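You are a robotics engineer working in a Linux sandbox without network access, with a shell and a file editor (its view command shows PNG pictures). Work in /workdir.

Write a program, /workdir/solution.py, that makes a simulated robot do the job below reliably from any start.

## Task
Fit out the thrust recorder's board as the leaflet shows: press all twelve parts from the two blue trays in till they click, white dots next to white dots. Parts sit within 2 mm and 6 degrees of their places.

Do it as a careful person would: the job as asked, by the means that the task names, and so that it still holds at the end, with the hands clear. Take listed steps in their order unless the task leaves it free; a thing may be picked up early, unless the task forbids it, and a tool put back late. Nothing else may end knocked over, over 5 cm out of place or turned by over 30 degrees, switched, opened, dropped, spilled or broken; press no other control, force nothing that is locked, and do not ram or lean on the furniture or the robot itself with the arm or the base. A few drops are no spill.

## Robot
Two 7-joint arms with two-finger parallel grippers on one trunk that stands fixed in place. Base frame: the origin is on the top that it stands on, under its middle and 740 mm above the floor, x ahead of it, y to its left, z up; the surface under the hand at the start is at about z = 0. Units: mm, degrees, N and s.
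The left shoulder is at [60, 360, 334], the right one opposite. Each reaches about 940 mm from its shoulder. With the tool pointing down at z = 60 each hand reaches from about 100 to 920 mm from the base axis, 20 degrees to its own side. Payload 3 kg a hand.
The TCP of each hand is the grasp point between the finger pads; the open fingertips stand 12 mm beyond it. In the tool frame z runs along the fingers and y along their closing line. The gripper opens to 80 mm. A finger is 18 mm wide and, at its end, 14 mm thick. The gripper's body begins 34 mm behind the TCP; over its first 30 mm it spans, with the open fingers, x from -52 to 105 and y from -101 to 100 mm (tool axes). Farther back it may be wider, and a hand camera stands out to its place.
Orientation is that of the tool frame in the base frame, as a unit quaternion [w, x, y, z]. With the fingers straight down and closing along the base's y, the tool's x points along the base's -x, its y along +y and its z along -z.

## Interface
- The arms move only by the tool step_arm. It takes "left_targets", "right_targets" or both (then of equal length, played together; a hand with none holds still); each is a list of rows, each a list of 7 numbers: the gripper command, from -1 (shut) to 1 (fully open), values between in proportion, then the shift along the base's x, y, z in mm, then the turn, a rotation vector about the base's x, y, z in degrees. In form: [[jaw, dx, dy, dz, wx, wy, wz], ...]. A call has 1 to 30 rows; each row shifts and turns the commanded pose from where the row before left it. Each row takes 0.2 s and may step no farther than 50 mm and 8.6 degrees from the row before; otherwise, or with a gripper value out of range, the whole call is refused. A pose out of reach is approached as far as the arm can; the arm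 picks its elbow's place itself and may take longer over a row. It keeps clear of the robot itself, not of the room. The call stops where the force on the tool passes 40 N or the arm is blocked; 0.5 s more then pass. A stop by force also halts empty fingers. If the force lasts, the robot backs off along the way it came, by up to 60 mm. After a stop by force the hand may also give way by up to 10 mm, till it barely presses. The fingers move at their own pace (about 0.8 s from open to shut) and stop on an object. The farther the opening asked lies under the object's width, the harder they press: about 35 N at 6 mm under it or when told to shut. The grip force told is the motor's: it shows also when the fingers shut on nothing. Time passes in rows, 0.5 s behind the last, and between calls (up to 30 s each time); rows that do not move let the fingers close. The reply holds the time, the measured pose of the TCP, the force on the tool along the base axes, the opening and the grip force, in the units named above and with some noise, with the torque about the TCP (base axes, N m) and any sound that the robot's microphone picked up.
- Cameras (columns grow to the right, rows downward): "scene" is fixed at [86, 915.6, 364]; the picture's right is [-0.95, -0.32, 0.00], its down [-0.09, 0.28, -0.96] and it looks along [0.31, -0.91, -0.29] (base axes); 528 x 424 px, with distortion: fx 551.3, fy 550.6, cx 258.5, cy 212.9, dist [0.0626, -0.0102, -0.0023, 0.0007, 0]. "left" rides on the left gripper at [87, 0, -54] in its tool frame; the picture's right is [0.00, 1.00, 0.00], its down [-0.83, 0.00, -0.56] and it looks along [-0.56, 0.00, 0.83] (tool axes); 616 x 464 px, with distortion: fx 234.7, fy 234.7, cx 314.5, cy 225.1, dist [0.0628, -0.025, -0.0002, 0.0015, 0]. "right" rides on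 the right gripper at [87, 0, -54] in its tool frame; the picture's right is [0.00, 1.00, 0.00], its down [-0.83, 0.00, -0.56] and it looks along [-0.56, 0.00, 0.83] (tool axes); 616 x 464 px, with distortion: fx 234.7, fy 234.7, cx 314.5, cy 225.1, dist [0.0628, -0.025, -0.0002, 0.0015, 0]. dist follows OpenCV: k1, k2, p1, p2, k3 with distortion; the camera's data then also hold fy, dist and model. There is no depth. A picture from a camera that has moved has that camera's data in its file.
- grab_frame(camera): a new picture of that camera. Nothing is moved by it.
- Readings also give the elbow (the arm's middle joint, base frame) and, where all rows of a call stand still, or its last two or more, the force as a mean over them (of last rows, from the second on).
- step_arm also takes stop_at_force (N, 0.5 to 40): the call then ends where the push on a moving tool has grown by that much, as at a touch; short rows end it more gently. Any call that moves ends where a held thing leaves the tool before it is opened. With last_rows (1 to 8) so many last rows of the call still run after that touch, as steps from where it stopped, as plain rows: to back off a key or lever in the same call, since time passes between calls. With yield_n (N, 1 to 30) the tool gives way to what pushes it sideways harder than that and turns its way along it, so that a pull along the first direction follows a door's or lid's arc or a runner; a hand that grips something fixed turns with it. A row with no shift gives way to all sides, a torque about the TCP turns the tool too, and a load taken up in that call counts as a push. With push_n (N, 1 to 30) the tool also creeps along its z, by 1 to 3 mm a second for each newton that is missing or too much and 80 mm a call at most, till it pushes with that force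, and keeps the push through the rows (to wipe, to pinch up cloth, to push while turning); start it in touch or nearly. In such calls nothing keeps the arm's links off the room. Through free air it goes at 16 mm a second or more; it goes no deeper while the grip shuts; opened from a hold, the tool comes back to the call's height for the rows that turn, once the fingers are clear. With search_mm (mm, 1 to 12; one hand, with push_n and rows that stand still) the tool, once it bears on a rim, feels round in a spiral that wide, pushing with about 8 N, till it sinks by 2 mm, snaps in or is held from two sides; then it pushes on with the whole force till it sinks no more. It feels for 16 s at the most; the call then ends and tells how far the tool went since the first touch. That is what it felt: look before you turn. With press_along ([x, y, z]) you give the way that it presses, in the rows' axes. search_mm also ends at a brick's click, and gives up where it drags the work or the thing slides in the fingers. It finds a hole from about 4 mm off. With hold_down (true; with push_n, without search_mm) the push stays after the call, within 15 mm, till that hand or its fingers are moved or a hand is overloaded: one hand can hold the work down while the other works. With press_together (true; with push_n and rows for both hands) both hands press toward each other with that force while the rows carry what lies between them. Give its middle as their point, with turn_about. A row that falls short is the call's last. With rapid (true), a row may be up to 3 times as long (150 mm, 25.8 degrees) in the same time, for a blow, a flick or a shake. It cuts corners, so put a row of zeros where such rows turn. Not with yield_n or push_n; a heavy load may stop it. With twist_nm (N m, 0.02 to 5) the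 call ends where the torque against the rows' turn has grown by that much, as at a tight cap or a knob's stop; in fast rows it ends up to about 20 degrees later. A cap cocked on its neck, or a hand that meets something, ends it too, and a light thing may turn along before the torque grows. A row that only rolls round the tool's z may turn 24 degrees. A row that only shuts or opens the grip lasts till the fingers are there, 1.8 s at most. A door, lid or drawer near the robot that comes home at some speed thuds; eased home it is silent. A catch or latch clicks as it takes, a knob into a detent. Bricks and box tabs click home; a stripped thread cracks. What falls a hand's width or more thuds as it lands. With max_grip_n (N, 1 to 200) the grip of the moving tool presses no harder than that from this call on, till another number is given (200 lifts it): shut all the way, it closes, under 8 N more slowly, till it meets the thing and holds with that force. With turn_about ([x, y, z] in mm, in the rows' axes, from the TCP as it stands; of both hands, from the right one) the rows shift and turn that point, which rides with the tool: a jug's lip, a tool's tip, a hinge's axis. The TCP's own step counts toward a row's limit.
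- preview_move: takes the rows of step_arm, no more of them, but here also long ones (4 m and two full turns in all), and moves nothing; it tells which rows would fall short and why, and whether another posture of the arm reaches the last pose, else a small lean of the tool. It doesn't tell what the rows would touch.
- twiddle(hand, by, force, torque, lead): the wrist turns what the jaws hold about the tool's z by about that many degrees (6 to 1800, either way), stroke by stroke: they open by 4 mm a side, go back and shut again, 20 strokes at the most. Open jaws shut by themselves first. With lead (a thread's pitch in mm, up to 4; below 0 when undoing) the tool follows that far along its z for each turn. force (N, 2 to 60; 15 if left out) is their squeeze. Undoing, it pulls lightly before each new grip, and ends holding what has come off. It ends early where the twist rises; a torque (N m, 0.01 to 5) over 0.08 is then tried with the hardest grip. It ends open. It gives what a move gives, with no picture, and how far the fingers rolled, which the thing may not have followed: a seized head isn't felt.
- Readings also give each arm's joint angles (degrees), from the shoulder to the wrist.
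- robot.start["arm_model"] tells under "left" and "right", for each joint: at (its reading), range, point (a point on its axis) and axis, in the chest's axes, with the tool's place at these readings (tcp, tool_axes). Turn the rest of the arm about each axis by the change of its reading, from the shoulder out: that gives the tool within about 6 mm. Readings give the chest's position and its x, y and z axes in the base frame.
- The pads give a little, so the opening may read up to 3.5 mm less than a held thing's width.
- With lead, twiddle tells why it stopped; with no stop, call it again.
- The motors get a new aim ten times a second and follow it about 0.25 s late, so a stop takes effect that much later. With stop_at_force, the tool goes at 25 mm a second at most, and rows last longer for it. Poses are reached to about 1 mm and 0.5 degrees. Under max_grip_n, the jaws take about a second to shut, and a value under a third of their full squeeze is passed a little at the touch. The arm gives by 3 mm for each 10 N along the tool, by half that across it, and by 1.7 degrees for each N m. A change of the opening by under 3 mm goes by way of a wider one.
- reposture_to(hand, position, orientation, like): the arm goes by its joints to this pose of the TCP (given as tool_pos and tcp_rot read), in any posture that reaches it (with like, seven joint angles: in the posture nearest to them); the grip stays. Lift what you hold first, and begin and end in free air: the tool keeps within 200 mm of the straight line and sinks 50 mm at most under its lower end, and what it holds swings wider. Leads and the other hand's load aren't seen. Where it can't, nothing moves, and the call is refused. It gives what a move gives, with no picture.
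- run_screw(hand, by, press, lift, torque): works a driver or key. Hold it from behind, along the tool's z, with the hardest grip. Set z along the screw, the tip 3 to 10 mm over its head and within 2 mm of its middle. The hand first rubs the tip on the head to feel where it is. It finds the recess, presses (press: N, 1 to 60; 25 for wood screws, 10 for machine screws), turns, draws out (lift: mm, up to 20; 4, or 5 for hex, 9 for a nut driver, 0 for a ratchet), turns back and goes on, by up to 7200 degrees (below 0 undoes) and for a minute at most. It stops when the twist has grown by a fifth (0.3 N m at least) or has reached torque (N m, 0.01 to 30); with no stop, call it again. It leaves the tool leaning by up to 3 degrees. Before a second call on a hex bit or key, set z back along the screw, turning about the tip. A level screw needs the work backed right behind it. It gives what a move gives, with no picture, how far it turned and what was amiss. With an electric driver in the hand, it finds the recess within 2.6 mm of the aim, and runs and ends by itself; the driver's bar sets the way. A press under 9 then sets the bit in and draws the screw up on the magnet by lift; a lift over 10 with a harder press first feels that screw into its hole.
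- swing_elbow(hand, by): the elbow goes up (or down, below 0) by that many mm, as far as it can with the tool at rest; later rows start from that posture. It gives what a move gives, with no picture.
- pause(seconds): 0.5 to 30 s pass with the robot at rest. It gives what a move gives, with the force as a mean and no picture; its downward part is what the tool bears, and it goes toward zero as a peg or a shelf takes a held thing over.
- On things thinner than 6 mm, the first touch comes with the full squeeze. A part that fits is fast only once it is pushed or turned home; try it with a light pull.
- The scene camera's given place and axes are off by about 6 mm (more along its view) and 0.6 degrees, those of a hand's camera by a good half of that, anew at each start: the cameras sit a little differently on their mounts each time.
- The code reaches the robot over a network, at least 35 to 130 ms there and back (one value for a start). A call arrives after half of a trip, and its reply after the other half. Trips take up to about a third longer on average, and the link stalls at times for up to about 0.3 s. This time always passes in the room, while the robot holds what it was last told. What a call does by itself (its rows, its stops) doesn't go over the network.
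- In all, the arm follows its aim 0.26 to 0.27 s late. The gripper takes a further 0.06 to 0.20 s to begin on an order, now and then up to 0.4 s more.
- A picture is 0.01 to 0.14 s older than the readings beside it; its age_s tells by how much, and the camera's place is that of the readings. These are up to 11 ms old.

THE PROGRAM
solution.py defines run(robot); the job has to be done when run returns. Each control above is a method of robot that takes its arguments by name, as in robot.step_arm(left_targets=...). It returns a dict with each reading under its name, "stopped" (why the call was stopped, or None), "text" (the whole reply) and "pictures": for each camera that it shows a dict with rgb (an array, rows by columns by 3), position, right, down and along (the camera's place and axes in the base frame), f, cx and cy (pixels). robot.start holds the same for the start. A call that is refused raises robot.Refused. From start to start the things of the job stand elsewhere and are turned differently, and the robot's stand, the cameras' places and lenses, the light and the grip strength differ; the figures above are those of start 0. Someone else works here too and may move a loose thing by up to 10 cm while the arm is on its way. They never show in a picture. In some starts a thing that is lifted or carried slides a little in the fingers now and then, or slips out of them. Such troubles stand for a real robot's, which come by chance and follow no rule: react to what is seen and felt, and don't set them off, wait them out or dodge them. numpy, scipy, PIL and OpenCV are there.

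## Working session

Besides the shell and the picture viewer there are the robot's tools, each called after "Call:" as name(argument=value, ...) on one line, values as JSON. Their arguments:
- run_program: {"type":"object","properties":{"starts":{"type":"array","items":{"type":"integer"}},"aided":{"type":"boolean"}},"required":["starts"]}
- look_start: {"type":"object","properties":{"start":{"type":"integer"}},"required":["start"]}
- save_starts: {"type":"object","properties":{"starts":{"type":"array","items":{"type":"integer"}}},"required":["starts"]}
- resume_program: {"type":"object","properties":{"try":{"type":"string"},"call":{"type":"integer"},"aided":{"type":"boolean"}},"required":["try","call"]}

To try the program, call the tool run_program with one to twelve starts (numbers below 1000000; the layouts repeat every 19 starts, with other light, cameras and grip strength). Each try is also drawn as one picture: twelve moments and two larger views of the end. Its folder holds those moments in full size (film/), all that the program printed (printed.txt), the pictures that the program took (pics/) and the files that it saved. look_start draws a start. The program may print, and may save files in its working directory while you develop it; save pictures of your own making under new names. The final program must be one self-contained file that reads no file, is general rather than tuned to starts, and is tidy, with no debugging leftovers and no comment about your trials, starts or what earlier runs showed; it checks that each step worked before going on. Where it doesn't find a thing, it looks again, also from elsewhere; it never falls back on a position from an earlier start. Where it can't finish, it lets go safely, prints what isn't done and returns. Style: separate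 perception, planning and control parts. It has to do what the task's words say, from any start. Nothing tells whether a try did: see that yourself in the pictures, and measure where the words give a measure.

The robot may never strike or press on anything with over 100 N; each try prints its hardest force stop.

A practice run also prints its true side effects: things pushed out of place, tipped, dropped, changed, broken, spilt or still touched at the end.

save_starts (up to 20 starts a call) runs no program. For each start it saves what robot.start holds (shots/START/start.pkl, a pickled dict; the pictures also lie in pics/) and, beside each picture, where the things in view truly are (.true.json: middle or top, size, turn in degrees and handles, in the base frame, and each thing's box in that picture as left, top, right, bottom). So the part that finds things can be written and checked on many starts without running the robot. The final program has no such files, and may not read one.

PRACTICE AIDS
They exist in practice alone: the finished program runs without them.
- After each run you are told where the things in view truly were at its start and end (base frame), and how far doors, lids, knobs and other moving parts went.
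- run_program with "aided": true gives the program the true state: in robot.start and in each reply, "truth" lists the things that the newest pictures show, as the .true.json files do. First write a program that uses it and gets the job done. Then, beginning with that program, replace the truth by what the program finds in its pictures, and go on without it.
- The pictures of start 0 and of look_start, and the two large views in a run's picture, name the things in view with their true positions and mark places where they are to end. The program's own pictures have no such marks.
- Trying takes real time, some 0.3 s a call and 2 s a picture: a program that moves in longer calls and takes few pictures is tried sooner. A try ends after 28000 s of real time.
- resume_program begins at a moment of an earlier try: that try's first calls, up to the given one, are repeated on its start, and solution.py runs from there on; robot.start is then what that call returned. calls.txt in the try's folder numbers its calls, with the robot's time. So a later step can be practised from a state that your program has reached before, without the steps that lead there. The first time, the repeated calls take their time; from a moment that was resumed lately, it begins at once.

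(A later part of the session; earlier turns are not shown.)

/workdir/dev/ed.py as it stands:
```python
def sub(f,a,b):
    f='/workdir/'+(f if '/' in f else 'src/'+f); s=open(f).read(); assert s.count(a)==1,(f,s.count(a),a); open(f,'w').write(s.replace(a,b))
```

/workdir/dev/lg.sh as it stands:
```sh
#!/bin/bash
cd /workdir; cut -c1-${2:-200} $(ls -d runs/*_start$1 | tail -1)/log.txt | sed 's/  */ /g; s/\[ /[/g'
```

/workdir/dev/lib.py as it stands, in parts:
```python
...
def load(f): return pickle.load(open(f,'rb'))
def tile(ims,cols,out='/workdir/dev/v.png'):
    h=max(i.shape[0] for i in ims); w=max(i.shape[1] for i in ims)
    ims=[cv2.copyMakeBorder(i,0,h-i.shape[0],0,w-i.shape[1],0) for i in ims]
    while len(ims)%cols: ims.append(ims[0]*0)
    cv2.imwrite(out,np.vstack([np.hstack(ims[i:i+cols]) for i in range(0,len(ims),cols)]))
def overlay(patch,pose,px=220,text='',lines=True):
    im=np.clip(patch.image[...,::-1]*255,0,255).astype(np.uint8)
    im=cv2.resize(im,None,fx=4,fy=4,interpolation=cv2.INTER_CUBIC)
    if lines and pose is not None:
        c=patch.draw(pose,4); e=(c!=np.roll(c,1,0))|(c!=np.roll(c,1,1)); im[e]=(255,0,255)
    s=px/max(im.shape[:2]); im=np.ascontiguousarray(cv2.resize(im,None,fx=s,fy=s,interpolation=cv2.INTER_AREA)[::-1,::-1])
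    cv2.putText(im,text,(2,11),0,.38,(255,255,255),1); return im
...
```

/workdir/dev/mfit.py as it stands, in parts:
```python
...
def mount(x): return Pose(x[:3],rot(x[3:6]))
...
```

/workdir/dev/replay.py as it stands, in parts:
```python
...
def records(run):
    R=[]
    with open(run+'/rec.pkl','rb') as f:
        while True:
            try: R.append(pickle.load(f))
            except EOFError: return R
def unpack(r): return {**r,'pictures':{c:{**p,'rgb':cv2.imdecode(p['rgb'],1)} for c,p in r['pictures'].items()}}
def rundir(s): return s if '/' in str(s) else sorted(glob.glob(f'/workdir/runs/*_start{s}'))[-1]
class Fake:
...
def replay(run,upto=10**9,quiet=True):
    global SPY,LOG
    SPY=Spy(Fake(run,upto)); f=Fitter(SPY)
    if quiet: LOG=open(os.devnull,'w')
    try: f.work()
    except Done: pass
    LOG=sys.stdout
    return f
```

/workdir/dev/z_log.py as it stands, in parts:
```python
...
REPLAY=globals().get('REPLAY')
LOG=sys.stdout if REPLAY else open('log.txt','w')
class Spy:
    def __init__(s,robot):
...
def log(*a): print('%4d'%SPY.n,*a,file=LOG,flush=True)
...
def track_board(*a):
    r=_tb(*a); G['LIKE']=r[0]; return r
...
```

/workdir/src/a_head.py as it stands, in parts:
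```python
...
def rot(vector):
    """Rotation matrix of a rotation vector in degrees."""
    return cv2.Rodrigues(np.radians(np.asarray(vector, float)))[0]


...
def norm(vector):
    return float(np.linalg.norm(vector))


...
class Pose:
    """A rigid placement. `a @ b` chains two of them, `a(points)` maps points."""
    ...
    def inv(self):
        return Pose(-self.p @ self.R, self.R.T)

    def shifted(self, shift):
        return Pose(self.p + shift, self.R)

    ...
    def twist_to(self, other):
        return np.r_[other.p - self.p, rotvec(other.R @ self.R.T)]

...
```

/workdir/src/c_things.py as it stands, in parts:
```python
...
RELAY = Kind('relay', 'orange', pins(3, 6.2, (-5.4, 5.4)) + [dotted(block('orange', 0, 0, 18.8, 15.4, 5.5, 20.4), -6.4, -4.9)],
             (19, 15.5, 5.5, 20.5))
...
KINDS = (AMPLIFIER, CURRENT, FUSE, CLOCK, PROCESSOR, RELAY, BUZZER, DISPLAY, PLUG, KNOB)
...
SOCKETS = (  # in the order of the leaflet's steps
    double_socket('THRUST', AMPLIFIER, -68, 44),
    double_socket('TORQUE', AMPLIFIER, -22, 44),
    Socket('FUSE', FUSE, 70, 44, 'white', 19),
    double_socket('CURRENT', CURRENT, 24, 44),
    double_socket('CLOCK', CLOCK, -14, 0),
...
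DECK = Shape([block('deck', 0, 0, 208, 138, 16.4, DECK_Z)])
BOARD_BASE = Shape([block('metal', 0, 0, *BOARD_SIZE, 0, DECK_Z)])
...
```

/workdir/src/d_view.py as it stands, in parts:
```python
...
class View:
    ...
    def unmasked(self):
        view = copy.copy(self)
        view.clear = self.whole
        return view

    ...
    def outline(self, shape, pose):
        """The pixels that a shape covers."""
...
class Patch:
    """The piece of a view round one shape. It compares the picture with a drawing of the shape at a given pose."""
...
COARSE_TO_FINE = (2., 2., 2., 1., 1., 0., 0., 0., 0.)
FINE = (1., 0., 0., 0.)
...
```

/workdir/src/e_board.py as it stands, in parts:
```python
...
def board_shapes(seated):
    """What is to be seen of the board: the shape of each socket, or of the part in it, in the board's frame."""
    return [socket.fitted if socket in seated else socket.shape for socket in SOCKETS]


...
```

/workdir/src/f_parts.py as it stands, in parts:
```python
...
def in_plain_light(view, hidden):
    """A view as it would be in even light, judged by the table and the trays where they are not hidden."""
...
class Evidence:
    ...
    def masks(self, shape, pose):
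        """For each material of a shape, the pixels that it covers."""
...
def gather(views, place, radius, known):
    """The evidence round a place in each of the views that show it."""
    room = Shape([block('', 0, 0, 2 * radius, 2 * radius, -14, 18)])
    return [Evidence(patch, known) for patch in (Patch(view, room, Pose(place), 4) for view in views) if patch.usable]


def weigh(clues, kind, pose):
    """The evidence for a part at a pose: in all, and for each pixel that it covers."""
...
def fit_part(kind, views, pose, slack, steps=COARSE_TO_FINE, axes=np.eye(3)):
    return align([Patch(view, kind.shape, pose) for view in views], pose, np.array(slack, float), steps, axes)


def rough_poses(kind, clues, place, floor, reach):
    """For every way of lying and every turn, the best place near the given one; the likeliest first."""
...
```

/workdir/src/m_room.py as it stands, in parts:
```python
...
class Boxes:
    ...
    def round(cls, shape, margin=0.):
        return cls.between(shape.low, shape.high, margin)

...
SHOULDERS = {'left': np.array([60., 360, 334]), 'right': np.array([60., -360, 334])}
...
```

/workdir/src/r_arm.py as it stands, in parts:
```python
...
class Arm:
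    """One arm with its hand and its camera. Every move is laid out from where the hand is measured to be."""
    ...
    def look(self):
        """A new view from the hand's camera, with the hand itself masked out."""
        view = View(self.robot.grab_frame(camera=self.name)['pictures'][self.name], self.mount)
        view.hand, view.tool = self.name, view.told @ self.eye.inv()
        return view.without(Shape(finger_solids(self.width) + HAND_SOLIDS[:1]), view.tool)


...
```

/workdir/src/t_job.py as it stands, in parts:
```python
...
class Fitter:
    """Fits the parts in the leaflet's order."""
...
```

```bash
cd /workdir/dev; cat > pics.py <<'E'
from lib import *
run=sorted(glob.glob(f'/workdir/runs/*_start{sys.argv[1]}'))[-1] if '/' not in sys.argv[1] else sys.argv[1]
crop=[int(v) for v in os.environ.get('CROP','0,464,0,616').split(',')]; sc=float(os.environ.get('SC',.7)); ims=[]
for n in sys.argv[2:]:
    f=glob.glob(f'{run}/pics/{int(n):03d}_*.png')[0]; im=cv2.imread(f)[crop[0]:crop[1],crop[2]:crop[3]][::-1,::-1]
    im=cv2.resize(im,None,fx=sc,fy=sc,interpolation=cv2.INTER_CUBIC if sc>1 else cv2.INTER_AREA); cv2.putText(im,n,(3,14),0,.5,(255,255,255),1); ims.append(im)
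tile(ims,min(len(ims),max(1,1700//ims[0].shape[1])))
E
CROP=170,350,220,410 SC=2.2 python3 pics.py 0 107 110 175 197 252 267 373 396 454 475 499 518
```

```text
Traceback (most recent call last):
  File "/workdir/dev/pics.py", line 5, in <module>
    f=glob.glob(f'{run}/pics/{int(n):03d}_*.png')[0]; im=cv2.imread(f)[crop[0]:crop[1],crop[2]:crop[3]][::-1,::-1]
      ~~~~~~~~~~~~~~~~~~~~~~~~~~~~~~~~~~~~~~~~~~~^^^
IndexError: list index out of range
```

View /workdir/dev/v.png

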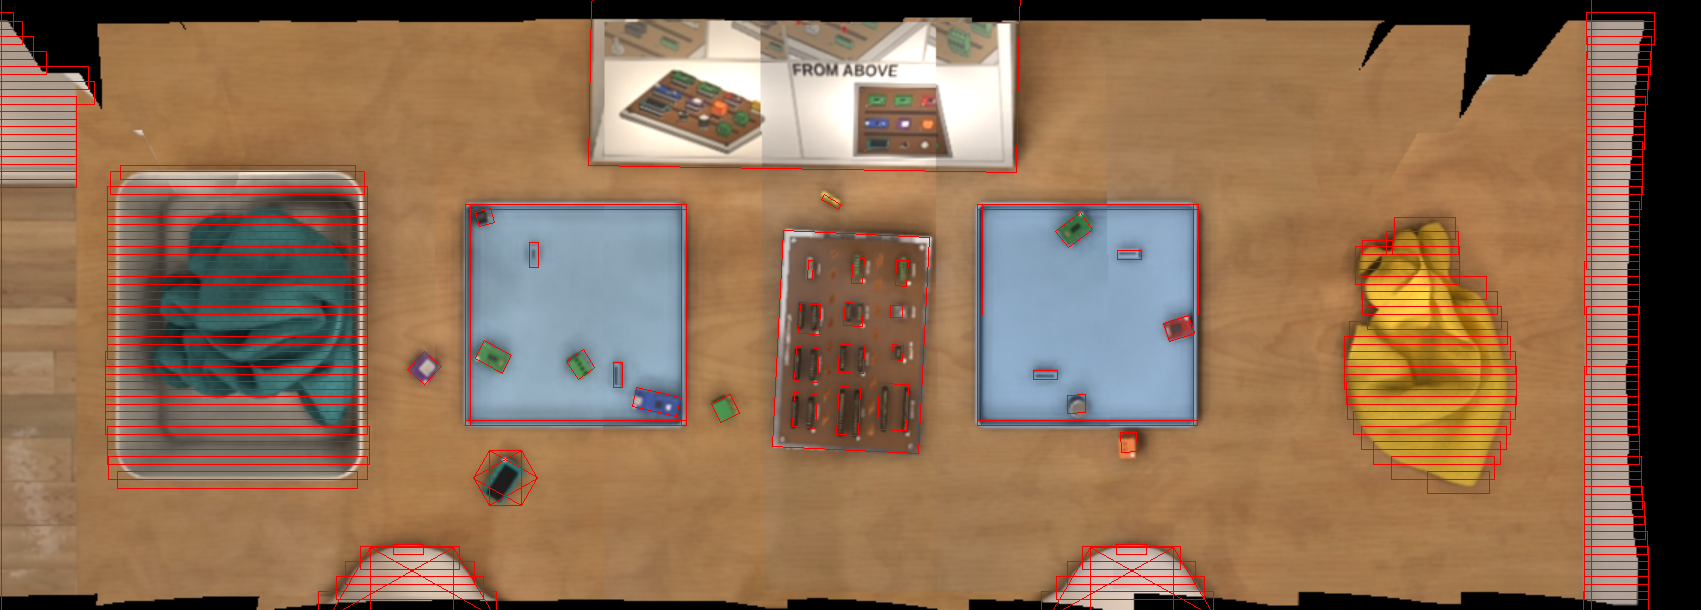

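```bash
cd /workdir/dev; ls ../runs/014_start0/pics | sed -n '7,12p' | tr '\n' ' '; sed -n 100,104p ../runs/014_start0/calls.txt; ls -la ../runs/014_start0 | head -12; cat > pics.py <<'E'
from replay import *
R=records(rundir(sys.argv[1]))
crop=[int(v) for v in os.environ.get('CROP','0,464,0,616').split(',')]; sc=float(os.environ.get('SC',.7)); ims=[]
for n in sys.argv[2:]:
    k=int(n)
    while R[k][0]!='grab_frame': k-=1
    im=list(unpack(R[k][2])['pictures'].values())[0]['rgb'][crop[0]:crop[1],crop[2]:crop[3]][::-1,::-1,::-1]
    im=cv2.resize(im,None,fx=sc,fy=sc,interpolation=cv2.INTER_CUBIC if sc>1 else cv2.INTER_AREA); cv2.putText(im,str(k),(3,14),0,.5,(255,255,255),1); ims.append(im)
tile(ims,min(len(ims),max(1,1700//ims[0].shape[1])))
E
CROP=170,350,220,410 SC=2.2 python3 pics.py 0 107 110 175 197 252 267 373 396 454 475 499 518
```

```text
012_left.json 012_left.png 019_right.json 019_right.png 024_right.json 024_right.png 100 150.8 s step_arm
101 152.4 s step_arm
102 153.6 s step_arm
103 154.7 s step_arm
104 156.5 s step_arm
total 112320
drwxr-xr-x  4 agent agent      4096 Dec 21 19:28 .
drwxr-xr-x 24 agent agent      4096 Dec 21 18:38 ..
-rw-r--r--  1 agent agent     32720 Jan  1  1970 calls.txt
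drwxr-xr-x  2 agent agent      4096 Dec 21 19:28 film
-rw-r--r--  1 agent agent   1391305 Jan  1  1970 film.png
-rw-r--r--  1 agent agent     29264 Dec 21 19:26 log.txt
drwxr-xr-x  2 agent agent     20480 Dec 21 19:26 pics
-rw-r--r--  1 agent agent       573 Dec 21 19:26 printed.txt
-rw-r--r--  1 agent agent 113391225 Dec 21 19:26 rec.pkl
-rw-r--r--  1 agent agent    118213 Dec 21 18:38 solution.py
```

View /workdir/dev/v.png

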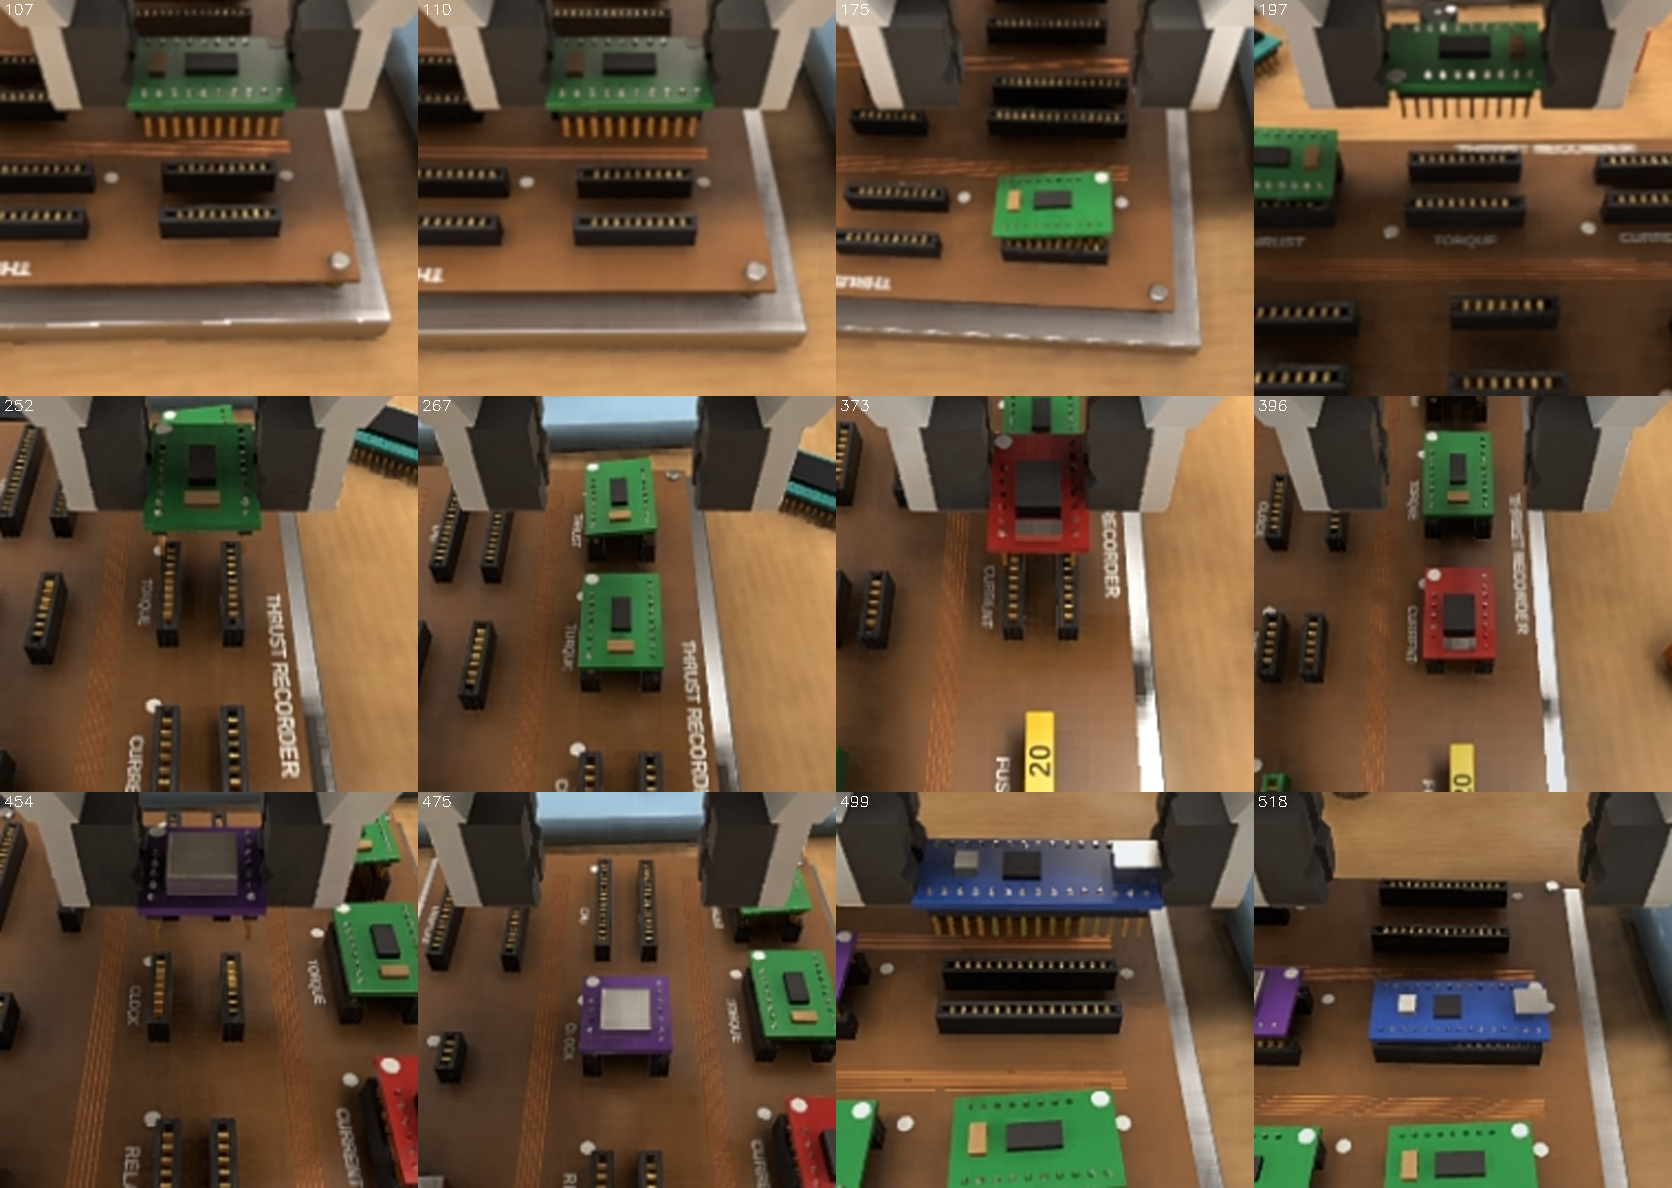

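```bash
cd /workdir; dev/lg.sh 0 200 | sed -n '151,215p' | grep -v "^ ampl\|^ rela\|note_all\|^ knob" | cut -c1-190; ls -l --time-style=full-iso runs/013_start2{0,1,2,3}/{solution.py,log.txt} runs/013_start3*/log.txt | awk '{print $7,$9}' | cut -c1-8,19-; wc -l runs/013_start20/calls.txt; awk '{print $4}' runs/014_start0/calls.txt | sort | uniq -c; tail -1 runs/014_start0/log.txt
```

```text
 545 recognise 1v None relay [470. -33. 10.] 
 545 !!! SETBACK in find no relay is to be seen
 547 make_safe done 
 569 follow_board True 0.47 [0.1 -0.1 -0.7 0. ] 
 569 ===== RELAY t=818 cpu=150
 572 recognise 1v None relay [472. -33. 10.] 
 575 recognise 1v None relay [457. -39. 10.] 
 598 follow_board True 0.48 [1.3 1.3 1.1 0.1] 
 602 recognise 1v None relay [470. -33. 10.] 
 602 !!! SETBACK in find no relay is to be seen
 605 make_safe done 
 628 follow_board True 0.46 [-1.5 -1.2 -0.9 -0.1] 
 628 ===== RELAY t=909 cpu=177
 632 recognise 1v None relay [470. -33. 10.] 
 635 recognise 1v relay [474. -31.5 14.2] y-169 up[1. -0. -0.2] low3.0 s3.1 m0.01 TRUE d[3. 0.5 4.2] dyaw -13 tilt 0 
 638 recognise 2v relay [471.7 -32.1 10.7] y-156 up[-0. 0. 1.] low0.5 s3.5 m0.07 TRUE d[0.7 -0.1 0.7] dyaw -0 tilt 0 
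 638 recognise 2v buzzer [489.4 25.9 10.1] y-84 up[-1. -0. 0.] low3.3 s4.1 m0.02 TRUE d[-2.6 0.9 2.1] dyaw -143 tilt 0 
 639 pick right [471.7 -32.1 20.5] y24 t0 in part [0. 0. 20.5] open 24 cost 0.0
 643 refit 3v [0. 0. 0.3 -0.1] s5.3 TRUE d[0.7 -0.1 0.5] dyaw -0 tilt 0 
 647 ease_in short 0.5 off [-0.2 0.1 -0.5] F [-0.5 -0.2 0.9] 
 649 grip w 14.7/15.5 F [0.8 0.5 1.2] 
 653 fit_grip [0.8 -0.1 0. -0. 0.9 0.1] marks [263, -191] TRUE d[0.2 -0.2 0.1] dyaw 0 tilt 1 
 653 follow_board True 0.38 [1.7 1.7 0.6 -0.2] 
 665 heard: snap
 667 press True [353.8 -25.2 40.8] y86 t1 6.4/0 5.7/1 4.9/2 4.1/5 3.7/7 3.3/12 3.0/12 0.4/9 0.3/13 0.3/3 side [0.6 -0.3] F [4. 5.] 
 670 refit 1v [0.3 0.5 -0. -0.7] s3.9 TRUE d[0.3 0.7 -0. ] dyaw -1 tilt 1 
 670 ===== BUZZER t=979 cpu=188
 673 recognise 1v buzzer [491.9 25. 9.5] y58 up[0. 0. 1.] low2.0 s4.9 m0.21 TRUE d[-0.1 -0. 1.5] dyaw -1 tilt 0 
 676 recognise 2v buzzer [491.8 25. 7.2] y57 up[-0. -0. 1.] low-0.3 s4.2 m0.22 TRUE d[-0.2 -0. -0.8] dyaw -2 tilt 0 
 677 pick right [491.8 25. 18.3] y-3 t0 in part [0. 0. 18.5] open 22 cost 0.0
 681 refit 3v [0.1 -0.3 0.2 -0.2] s3.2 TRUE d[-0.1 -0.3 -0.6] dyaw -2 tilt 0 
 684 ease_in short -0.6 off [-0.7 -0.5 0.6] F [0.6 -0.3 0.5] 
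 686 grip w 12.5/14.0 F [0.1 0.1 0.1] 
 691 fit_grip [-1.7 -0.2 1. 0.6 1.1 -0.5] marks [318, -131] TRUE d[-0.9 -0.9 -0.7] dyaw -1 tilt 0 
 691 follow_board True 0.44 [-0.3 -0.2 0.5 0.2] 
 703 heard: snap
 705 press True [313.8 13.8 38.1] y-155 t1 6.4/1 5.5/0 4.1/-0 3.0/0 0.6/-0 0.5/0 0.2/2 -0.8/4 -0.8/9 -0.8/6 side [-1.9 0. ] F [-6. 2.] 
 708 refit 1v [-0.1 -0.3 0. 3.2] s0.8 TRUE d[-0.3 -0. -0.2] dyaw 3 tilt 0 
 711 follow_board True 0.39 [-0.1 -0. 0.4 -0. ] 
 711 refit 1v [0.1 0. 0. -0. ] s0.6 TRUE d[-0.1 0.2 -0.2] dyaw -0 tilt 0 
 711 !!! SETBACK in check_seated the buzzer is not seen in its socket
 713 make_safe done 
 733 follow_board True 0.47 [-1.2 -1.9 0.2 0. ] 
 733 ===== BUZZER t=1068 cpu=205
 736 recognise 1v knob [204.1 28.3 12.4] y6 up[-0. 0. 1.] low5.1 s5.0 m0.70 TRUE d[-0.9 -0.7 4.4] dyaw -41 tilt 0 
 739 recognise 2v knob [204.2 28. 6. ] y20 up[-0. 0. 1.] low-1.3 s2.3 m0.64 TRUE d[-0.8 -1. -2. ] dyaw -27 tilt 0 
 742 recognise 1v None knob [604. 604. 10.] 
 747 recognise 1v None knob [409. -377. 10.] 
 752 recognise 1v buzzer [469.7 117.7 0.1] y9 up[0.9 0.3 -0.4] low-9.2 s1.3 m0.69 
 755 recognise 2v buzzer [467.8 109.1 5.8] y-132 up[1. -0. 0.] low-1.1 s6.3 m0.01 
 758 recognise 3v buzzer [471. 106.2 4.9] y152 up[-0. -0. 1.] low-2.6 s5.8 m0.03 
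 761 pick right [471. 106.2 16.9] y2 t0 in part [0. 0. 18.5] open 22 cost 0.0
 764 refit 1v [0.6 -2.4 0. -0. ] s4.7 
 770 stop stopped in row 4 (right hand): the force on the tool changed by as much as was asked; the commanded pose now l
 771 ease_in short 6.8 off [-0.7 0.4 -6.8] F [-0.1 0.3 0.4] 
17:34:56 runs/013_start20/log.txt
17:30:02 runs/013_start20/solution.py
17:35:07 runs/013_start21/log.txt
17:29:35 runs/013_start21/solution.py
17:35:07 runs/013_start22/log.txt
17:30:05 runs/013_start22/solution.py
17:35:46 runs/013_start23/log.txt
17:30:06 runs/013_start23/solution.py
17:34:38 runs/013_start33/log.txt
17:30:09 runs/013_start37/log.txt
157 runs/013_start20/calls.txt
    295 grab_frame
    385 preview_move
    731 step_arm
1411 END t=2220 cpu=531
```

```bash
cd /workdir/dev; export OMP_NUM_THREADS=1; cat >> replay.py <<'E'
def grabbed(run,mount):
    """all views of a recorded run, by call number"""
    R=records(rundir(run)); st=unpack(R[0][2]); V={}; rd=dict(st)
    class Rb:
        start=st
        def grab_frame(s,camera): return s.r
    rb=Rb(); A={h:Arm(rb,h,rd) for h in SHOULDERS}
    for h in A: A[h].mount=mount[h]
    class Lazy(dict):
        def __missing__(s,n):
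            k=n
            while R[k][0]!='step_arm': k-=1
            rd.update(R[k][2]); rb.r=unpack(R[n][2]); v=A[R[n][1]['camera']].look(); v.truth=rb.r.get('truth'); v.width=A[v.hand].width; return v
    return Lazy(),R
def logged(run):
    import re
    L=[l for l in open(rundir(run)+'/log.txt') if ' calibrate ' in l]; R=records(rundir(run)); M={}; B={}
    for l in L:
        a=[np.array(x.split(),float) for x in re.findall(r'\[([^\]]*)\]',l)]; n=int(l.split()[0])
        while R[n][0]!='grab_frame': n-=1
        h=R[n][1]['camera']; M[h]=Pose(a[0],rot(a[1])); B[h]=Pose(a[2],rot(Z*float(l.split(']')[-1].split()[0])))
    return M,B
E
cat > t_x.py <<'E'
from replay import *
M,B=logged(0); V,R=grabbed(0,M); ims=[]
for n in (521,545,632,635):
    v=V[n]; b=B[v.hand]; v=in_plain_light(v,v.outline(BOARD_BASE,b))
    known=[(s,b) for s in [BOARD_BASE,DECK]+board_shapes(SOCKETS[:6])]
    pose=Pose([471,-32,0],rot(Z*-156)); pose=fit_part(RELAY,[v],pose,[3,3,.3,.1,.1,3]); c=gather([v],[471,-32,10],25,known)
    p=Patch(v,RELAY.shape,pose); m=c[0].masks(RELAY.shape,pose)['orange']
    print(n,weigh(c,RELAY,pose),np.median(c[0].patch.image[m],axis=0),np.median(V[n].rgb[c[0].patch.window][m],axis=0)); c=gather([v],[471,-32,10],25,known)
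    print([ (round(g[0]),g[2](RELAY.shape.middle).round(),g[2].R[2].round()) for g in rough_poses(RELAY,c,np.array([470,-34,10]),0,10)[:3]])
    ims.append(overlay(Patch(v,RELAY.shape,pose,40),pose,300,str(n),False))
tile(ims,4)
E
python3 t_x.py
```

```text
521 (-3422.943817138672, -2.818647321638044) [0.71 0.52 0.38] [0.91 0.65 0.48]
[(-2545, array([472., -34.,  13.]), array([-1.,  0.,  0.])), (-2545, array([472., -34.,  13.]), array([1., 0., 0.])), (-2587, array([470., -36.,   9.]), array([-1.,  0.,  0.]))]
545 (-5028.631256103516, -4.054166544290413) [0.65 0.51 0.36] [1.   0.77 0.55]
[(-3982, array([478., -33.,   9.]), array([-1.,  0.,  0.])), (-3982, array([478., -33.,   9.]), array([1., 0., 0.])), (-4007, array([476., -29.,   9.]), array([-1.,  0.,  0.]))]
632 (-3882.6109619140625, -3.1216855295651773) [0.71 0.54 0.4 ] [0.95 0.7  0.52]
[(-3070, array([470., -36.,   9.]), array([-1.,  0.,  0.])), (-3070, array([470., -36.,   9.]), array([1., 0., 0.])), (-3115, array([472., -33.,  21.]), array([-1.,  0.,  0.]))]
635 (5284.119689941406, 3.5965777506268575) [0.79 0.51 0.31] [0.88 0.53 0.33]
[(4867, array([473., -33.,  22.]), array([0., 0., 1.])), (4497, array([468., -34.,  21.]), array([1., 0., 0.])), (4493, array([473., -31.,  13.]), array([-1.,  0.,  0.]))]
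```

View /workdir/dev/v.png

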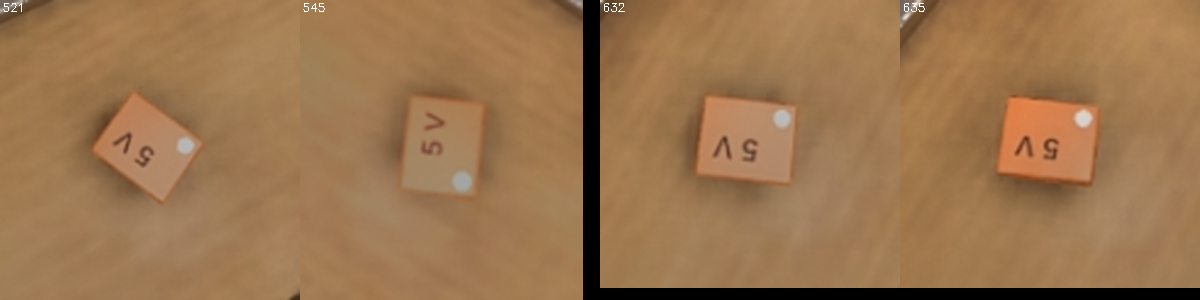

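```bash
cd /workdir/dev; export OMP_NUM_THREADS=1; cat > t_x.py <<'E'
from replay import *
M,B=logged(0); V,R=grabbed(0,M); rng=np.random.default_rng(0)
def solid(view,board,seated):
    pass
for n,k in ((12,0),(61,0),(107,0),(197,1),(252,1),(314,2),(373,3),(454,4),(499,5),(653,6),(691,7)):
    while R[n][0]!='grab_frame': n+=1
    v=V[n]; b=B[v.hand]; S=SOCKETS[:k]; t=time.time(); l=track_board(v,b,S)[0]; t=time.time()-t
    W=[]
    for i in range(14):
        d=rot(Z*rng.uniform(0,360))@X*rng.uniform(15,70) if i>3 else b.R@[[46,0,0],[-46,0,0],[0,44,0],[0,-44,0]][i]
        l2,p=track_board(v,b.shifted(d),S)
        W.append((round(l2,2),round(norm(p.p-b.p))))
    print(n,'%.2f %.1fs'%(l,t),sorted([w for w in W if w[1]>3],reverse=True)[:5])
E
python3 t_x.py
```

```text
16 0.42 0.6s [(0.14, 46), (0.14, 45), (0.13, 44), (0.11, 59), (0.1, 59)]
62 0.41 0.5s [(0.13, 45), (0.12, 45), (0.12, 44), (0.11, 47), (0.11, 47)]
107 0.40 0.5s [(0.25, 47), (0.25, 44), (0.23, 45), (0.22, 46), (0.2, 47)]
197 0.37 0.6s [(0.12, 44), (0.12, 44), (0.11, 43), (0.1, 46), (0.09, 72)]
252 0.44 0.5s [(0.16, 56), (0.14, 44), (0.09, 57), (0.08, 88), (0.08, 60)]
314 0.48 0.5s [(0.27, 44), (0.27, 43), (0.21, 46), (0.21, 46), (0.17, 46)]
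373 0.35 0.6s [(0.11, 59), (0.11, 46), (0.1, 51), (0.1, 47), (0.08, 43)]
454 0.43 0.6s [(0.14, 48), (0.14, 48), (0.14, 46), (0.09, 45), (0.08, 45)]
499 0.36 0.4s [(0.22, 47), (0.15, 46), (0.15, 46), (0.11, 56), (0.11, 45)]
653 0.38 0.5s [(0.13, 48), (0.12, 43), (0.11, 44), (0.1, 45), (0.1, 45)]
691 0.42 0.4s [(0.13, 47), (0.09, 41), (0.07, 58), (0.07, 44), (0.07, 27)]
```

```bash
cd /workdir/dev; export OMP_NUM_THREADS=1; cat > t_x.py <<'E'
import replay as RP
from replay import *
import lib
C=[]; old=RP.fit_grip
def hook(v,k,g): C.append((RP.SPY.n,k.name,g.p,g.R)); return old(v,k,g)
lib.fit_grip=hook
f=replay(0,700); pickle.dump(C,open('grips0.pkl','wb')); print(len(C),RP.SPY.n)
E
time python3 t_x.py; cat > t_grip.py <<'E'
from replay import *
M,B=logged(0); V,R=grabbed(0,M); ims=[]
for n,name,p,Rr in load('grips0.pkl'):
    if n in (110,113,132,153,201): continue
    k=[k for k in KINDS if k.name==name][0]; v=V[n].unmasked(); g=Pose(p,Rr); pose=v.tool@g
    out=[]
    for slack,steps in (([3,1,.05,.3,.1,.7],COARSE_TO_FINE),([3,1,.05,.3,.1,.7],FINE+FINE),([3,1,.05,.3,10,.7],FINE+FINE)):
        q=fit_part(k,[v],pose,slack,steps,v.tool.R); out.append(g.twist_to(v.tool.inv()@q)[[0,1,4]].round(1))
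        if len(out)==1: ims.append(overlay(Patch(v,k.shape,pose),pose,330,str(n)))
    print(n,name,*out)
tile(ims,5)
E
python3 t_grip.py
```

```text
Traceback (most recent call last):
  File "/workdir/dev/t_x.py", line 7, in <module>
    f=replay(0,700); pickle.dump(C,open('grips0.pkl','wb')); print(len(C),RP.SPY.n)
  File "/workdir/dev/replay.py", line 30, in replay
    try: f.work()
         ~~~~~~^^
  File "/workdir/src/t_job.py", line 23, in work
    self.scout.survey()
    ~~~~~~~~~~~~~~~~~^^
  File "z_log", line 41, in new
    for h in A: A[h].mount=mount[h]
               ^^^^^^^^^^^
  File "/workdir/src/s_scout.py", line 73, in survey
    if not (self.follow_board(near[0]) or self.spot_board(near)):
            ~~~~~~~~~~~~~~~~~^^^^^^^^^
  File "z_log", line 45, in new
    while R[k][0]!='step_arm': k-=1
    ^^^^^^^^^^^^^^
  File "z_log", line 60, in <lambda>
NameError: name 'LIKE' is not defined

real	0m32.479s
user	0m31.873s
sys	0m0.665s
Traceback (most recent call last):
  File "/workdir/dev/t_grip.py", line 3, in <module>
    for n,name,p,Rr in load('grips0.pkl'):
                       ~~~~^^^^^^^^^^^^^^
  File "/workdir/dev/lib.py", line 4, in load
    def load(f): return pickle.load(open(f,'rb'))
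                                    ~~~~^^^^^^^^
FileNotFoundError: [Errno 2] No such file or directory: 'grips0.pkl'
```

```bash
cd /workdir/dev; export OMP_NUM_THREADS=1; python3 - <<'E'
from ed import sub
sub('dev/replay.py','''from lib import *
REPLAY=True
exec(compile(open('/workdir/dev/z_log.py').read(),'z_log','exec'))
''','''import lib
lib.REPLAY=True
exec(compile(open('/workdir/dev/z_log.py').read(),'z_log','exec'),lib.__dict__)
from lib import *
class _S: n=0; truth=[]; t=0
lib.SPY=_S(); lib.LOG=open(os.devnull,'w')
''')
sub('dev/replay.py','''    global SPY,LOG
    SPY=Spy(Fake(run,upto)); f=Fitter(SPY)
    if quiet: LOG=open(os.devnull,'w')
''','''    lib.SPY=Spy(Fake(run,upto)); f=Fitter(lib.SPY)
    if not quiet: lib.LOG=sys.stdout
''')
sub('dev/replay.py','''    LOG=sys.stdout
''','')
E
sed -i 's/RP.fit_grip/lib.fit_grip/; s/RP.SPY/lib.SPY/g' t_x.py; time python3 t_x.py;  python3 t_grip.py
```

```text
TORQUE: the amplifier cannot be brought to its socket as it is held
RELAY: no relay is to be seen
RELAY: no relay is to be seen
16 701
107 amplifier [ 1.1 -0.1 -0. ] [ 1.1 -0.1 -0. ] [ 1.1 -0.1 -0.5]
197 amplifier [-0.2 -0.4 -0. ] [-0.3 -0.3 -0. ] [-0.2 -0.5 -3.1]
252 amplifier [-0.1  0.1  0. ] [-0.1  0.1 -0. ] [-0.1  0.1  0.2]
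291 fuse [ 2.3 -0.1 -0. ] [ 2.3 -0.1 -0. ] [ 2.8 -0.1 -2.6]
314 fuse [ 1.5 -0.1 -0. ] [ 1.5 -0.1 -0. ] [ 1.1 -0.1 -1.9]
373 current module [-0.5 -0.  -0. ] [-0.5 -0.  -0. ] [-0.6 -0.  -0.7]
424 clock module [ 3.1 -0.6 -0. ] [ 3.1 -0.5 -0. ] [ 2.6 -0.5 -2.4]
454 clock module [-0.8 -0.1  0. ] [-0.8 -0.1  0. ] [-0.6 -0.1  1.3]
499 processor [ 0.1  0.1 -0. ] [ 0.1  0.1 -0. ] [ 0.1  0.1 -0.3]
653 relay [ 0.8 -0.1  0. ] [ 0.8 -0.1  0. ] [ 1.2 -0.1  3.3]
691 buzzer [-0.5 -0.1  0. ] [-0.5 -0.1  0. ] [-0.2 -0.1  1.7]
real	3m19.354s
user	3m17.214s
sys	0m3.853s
```

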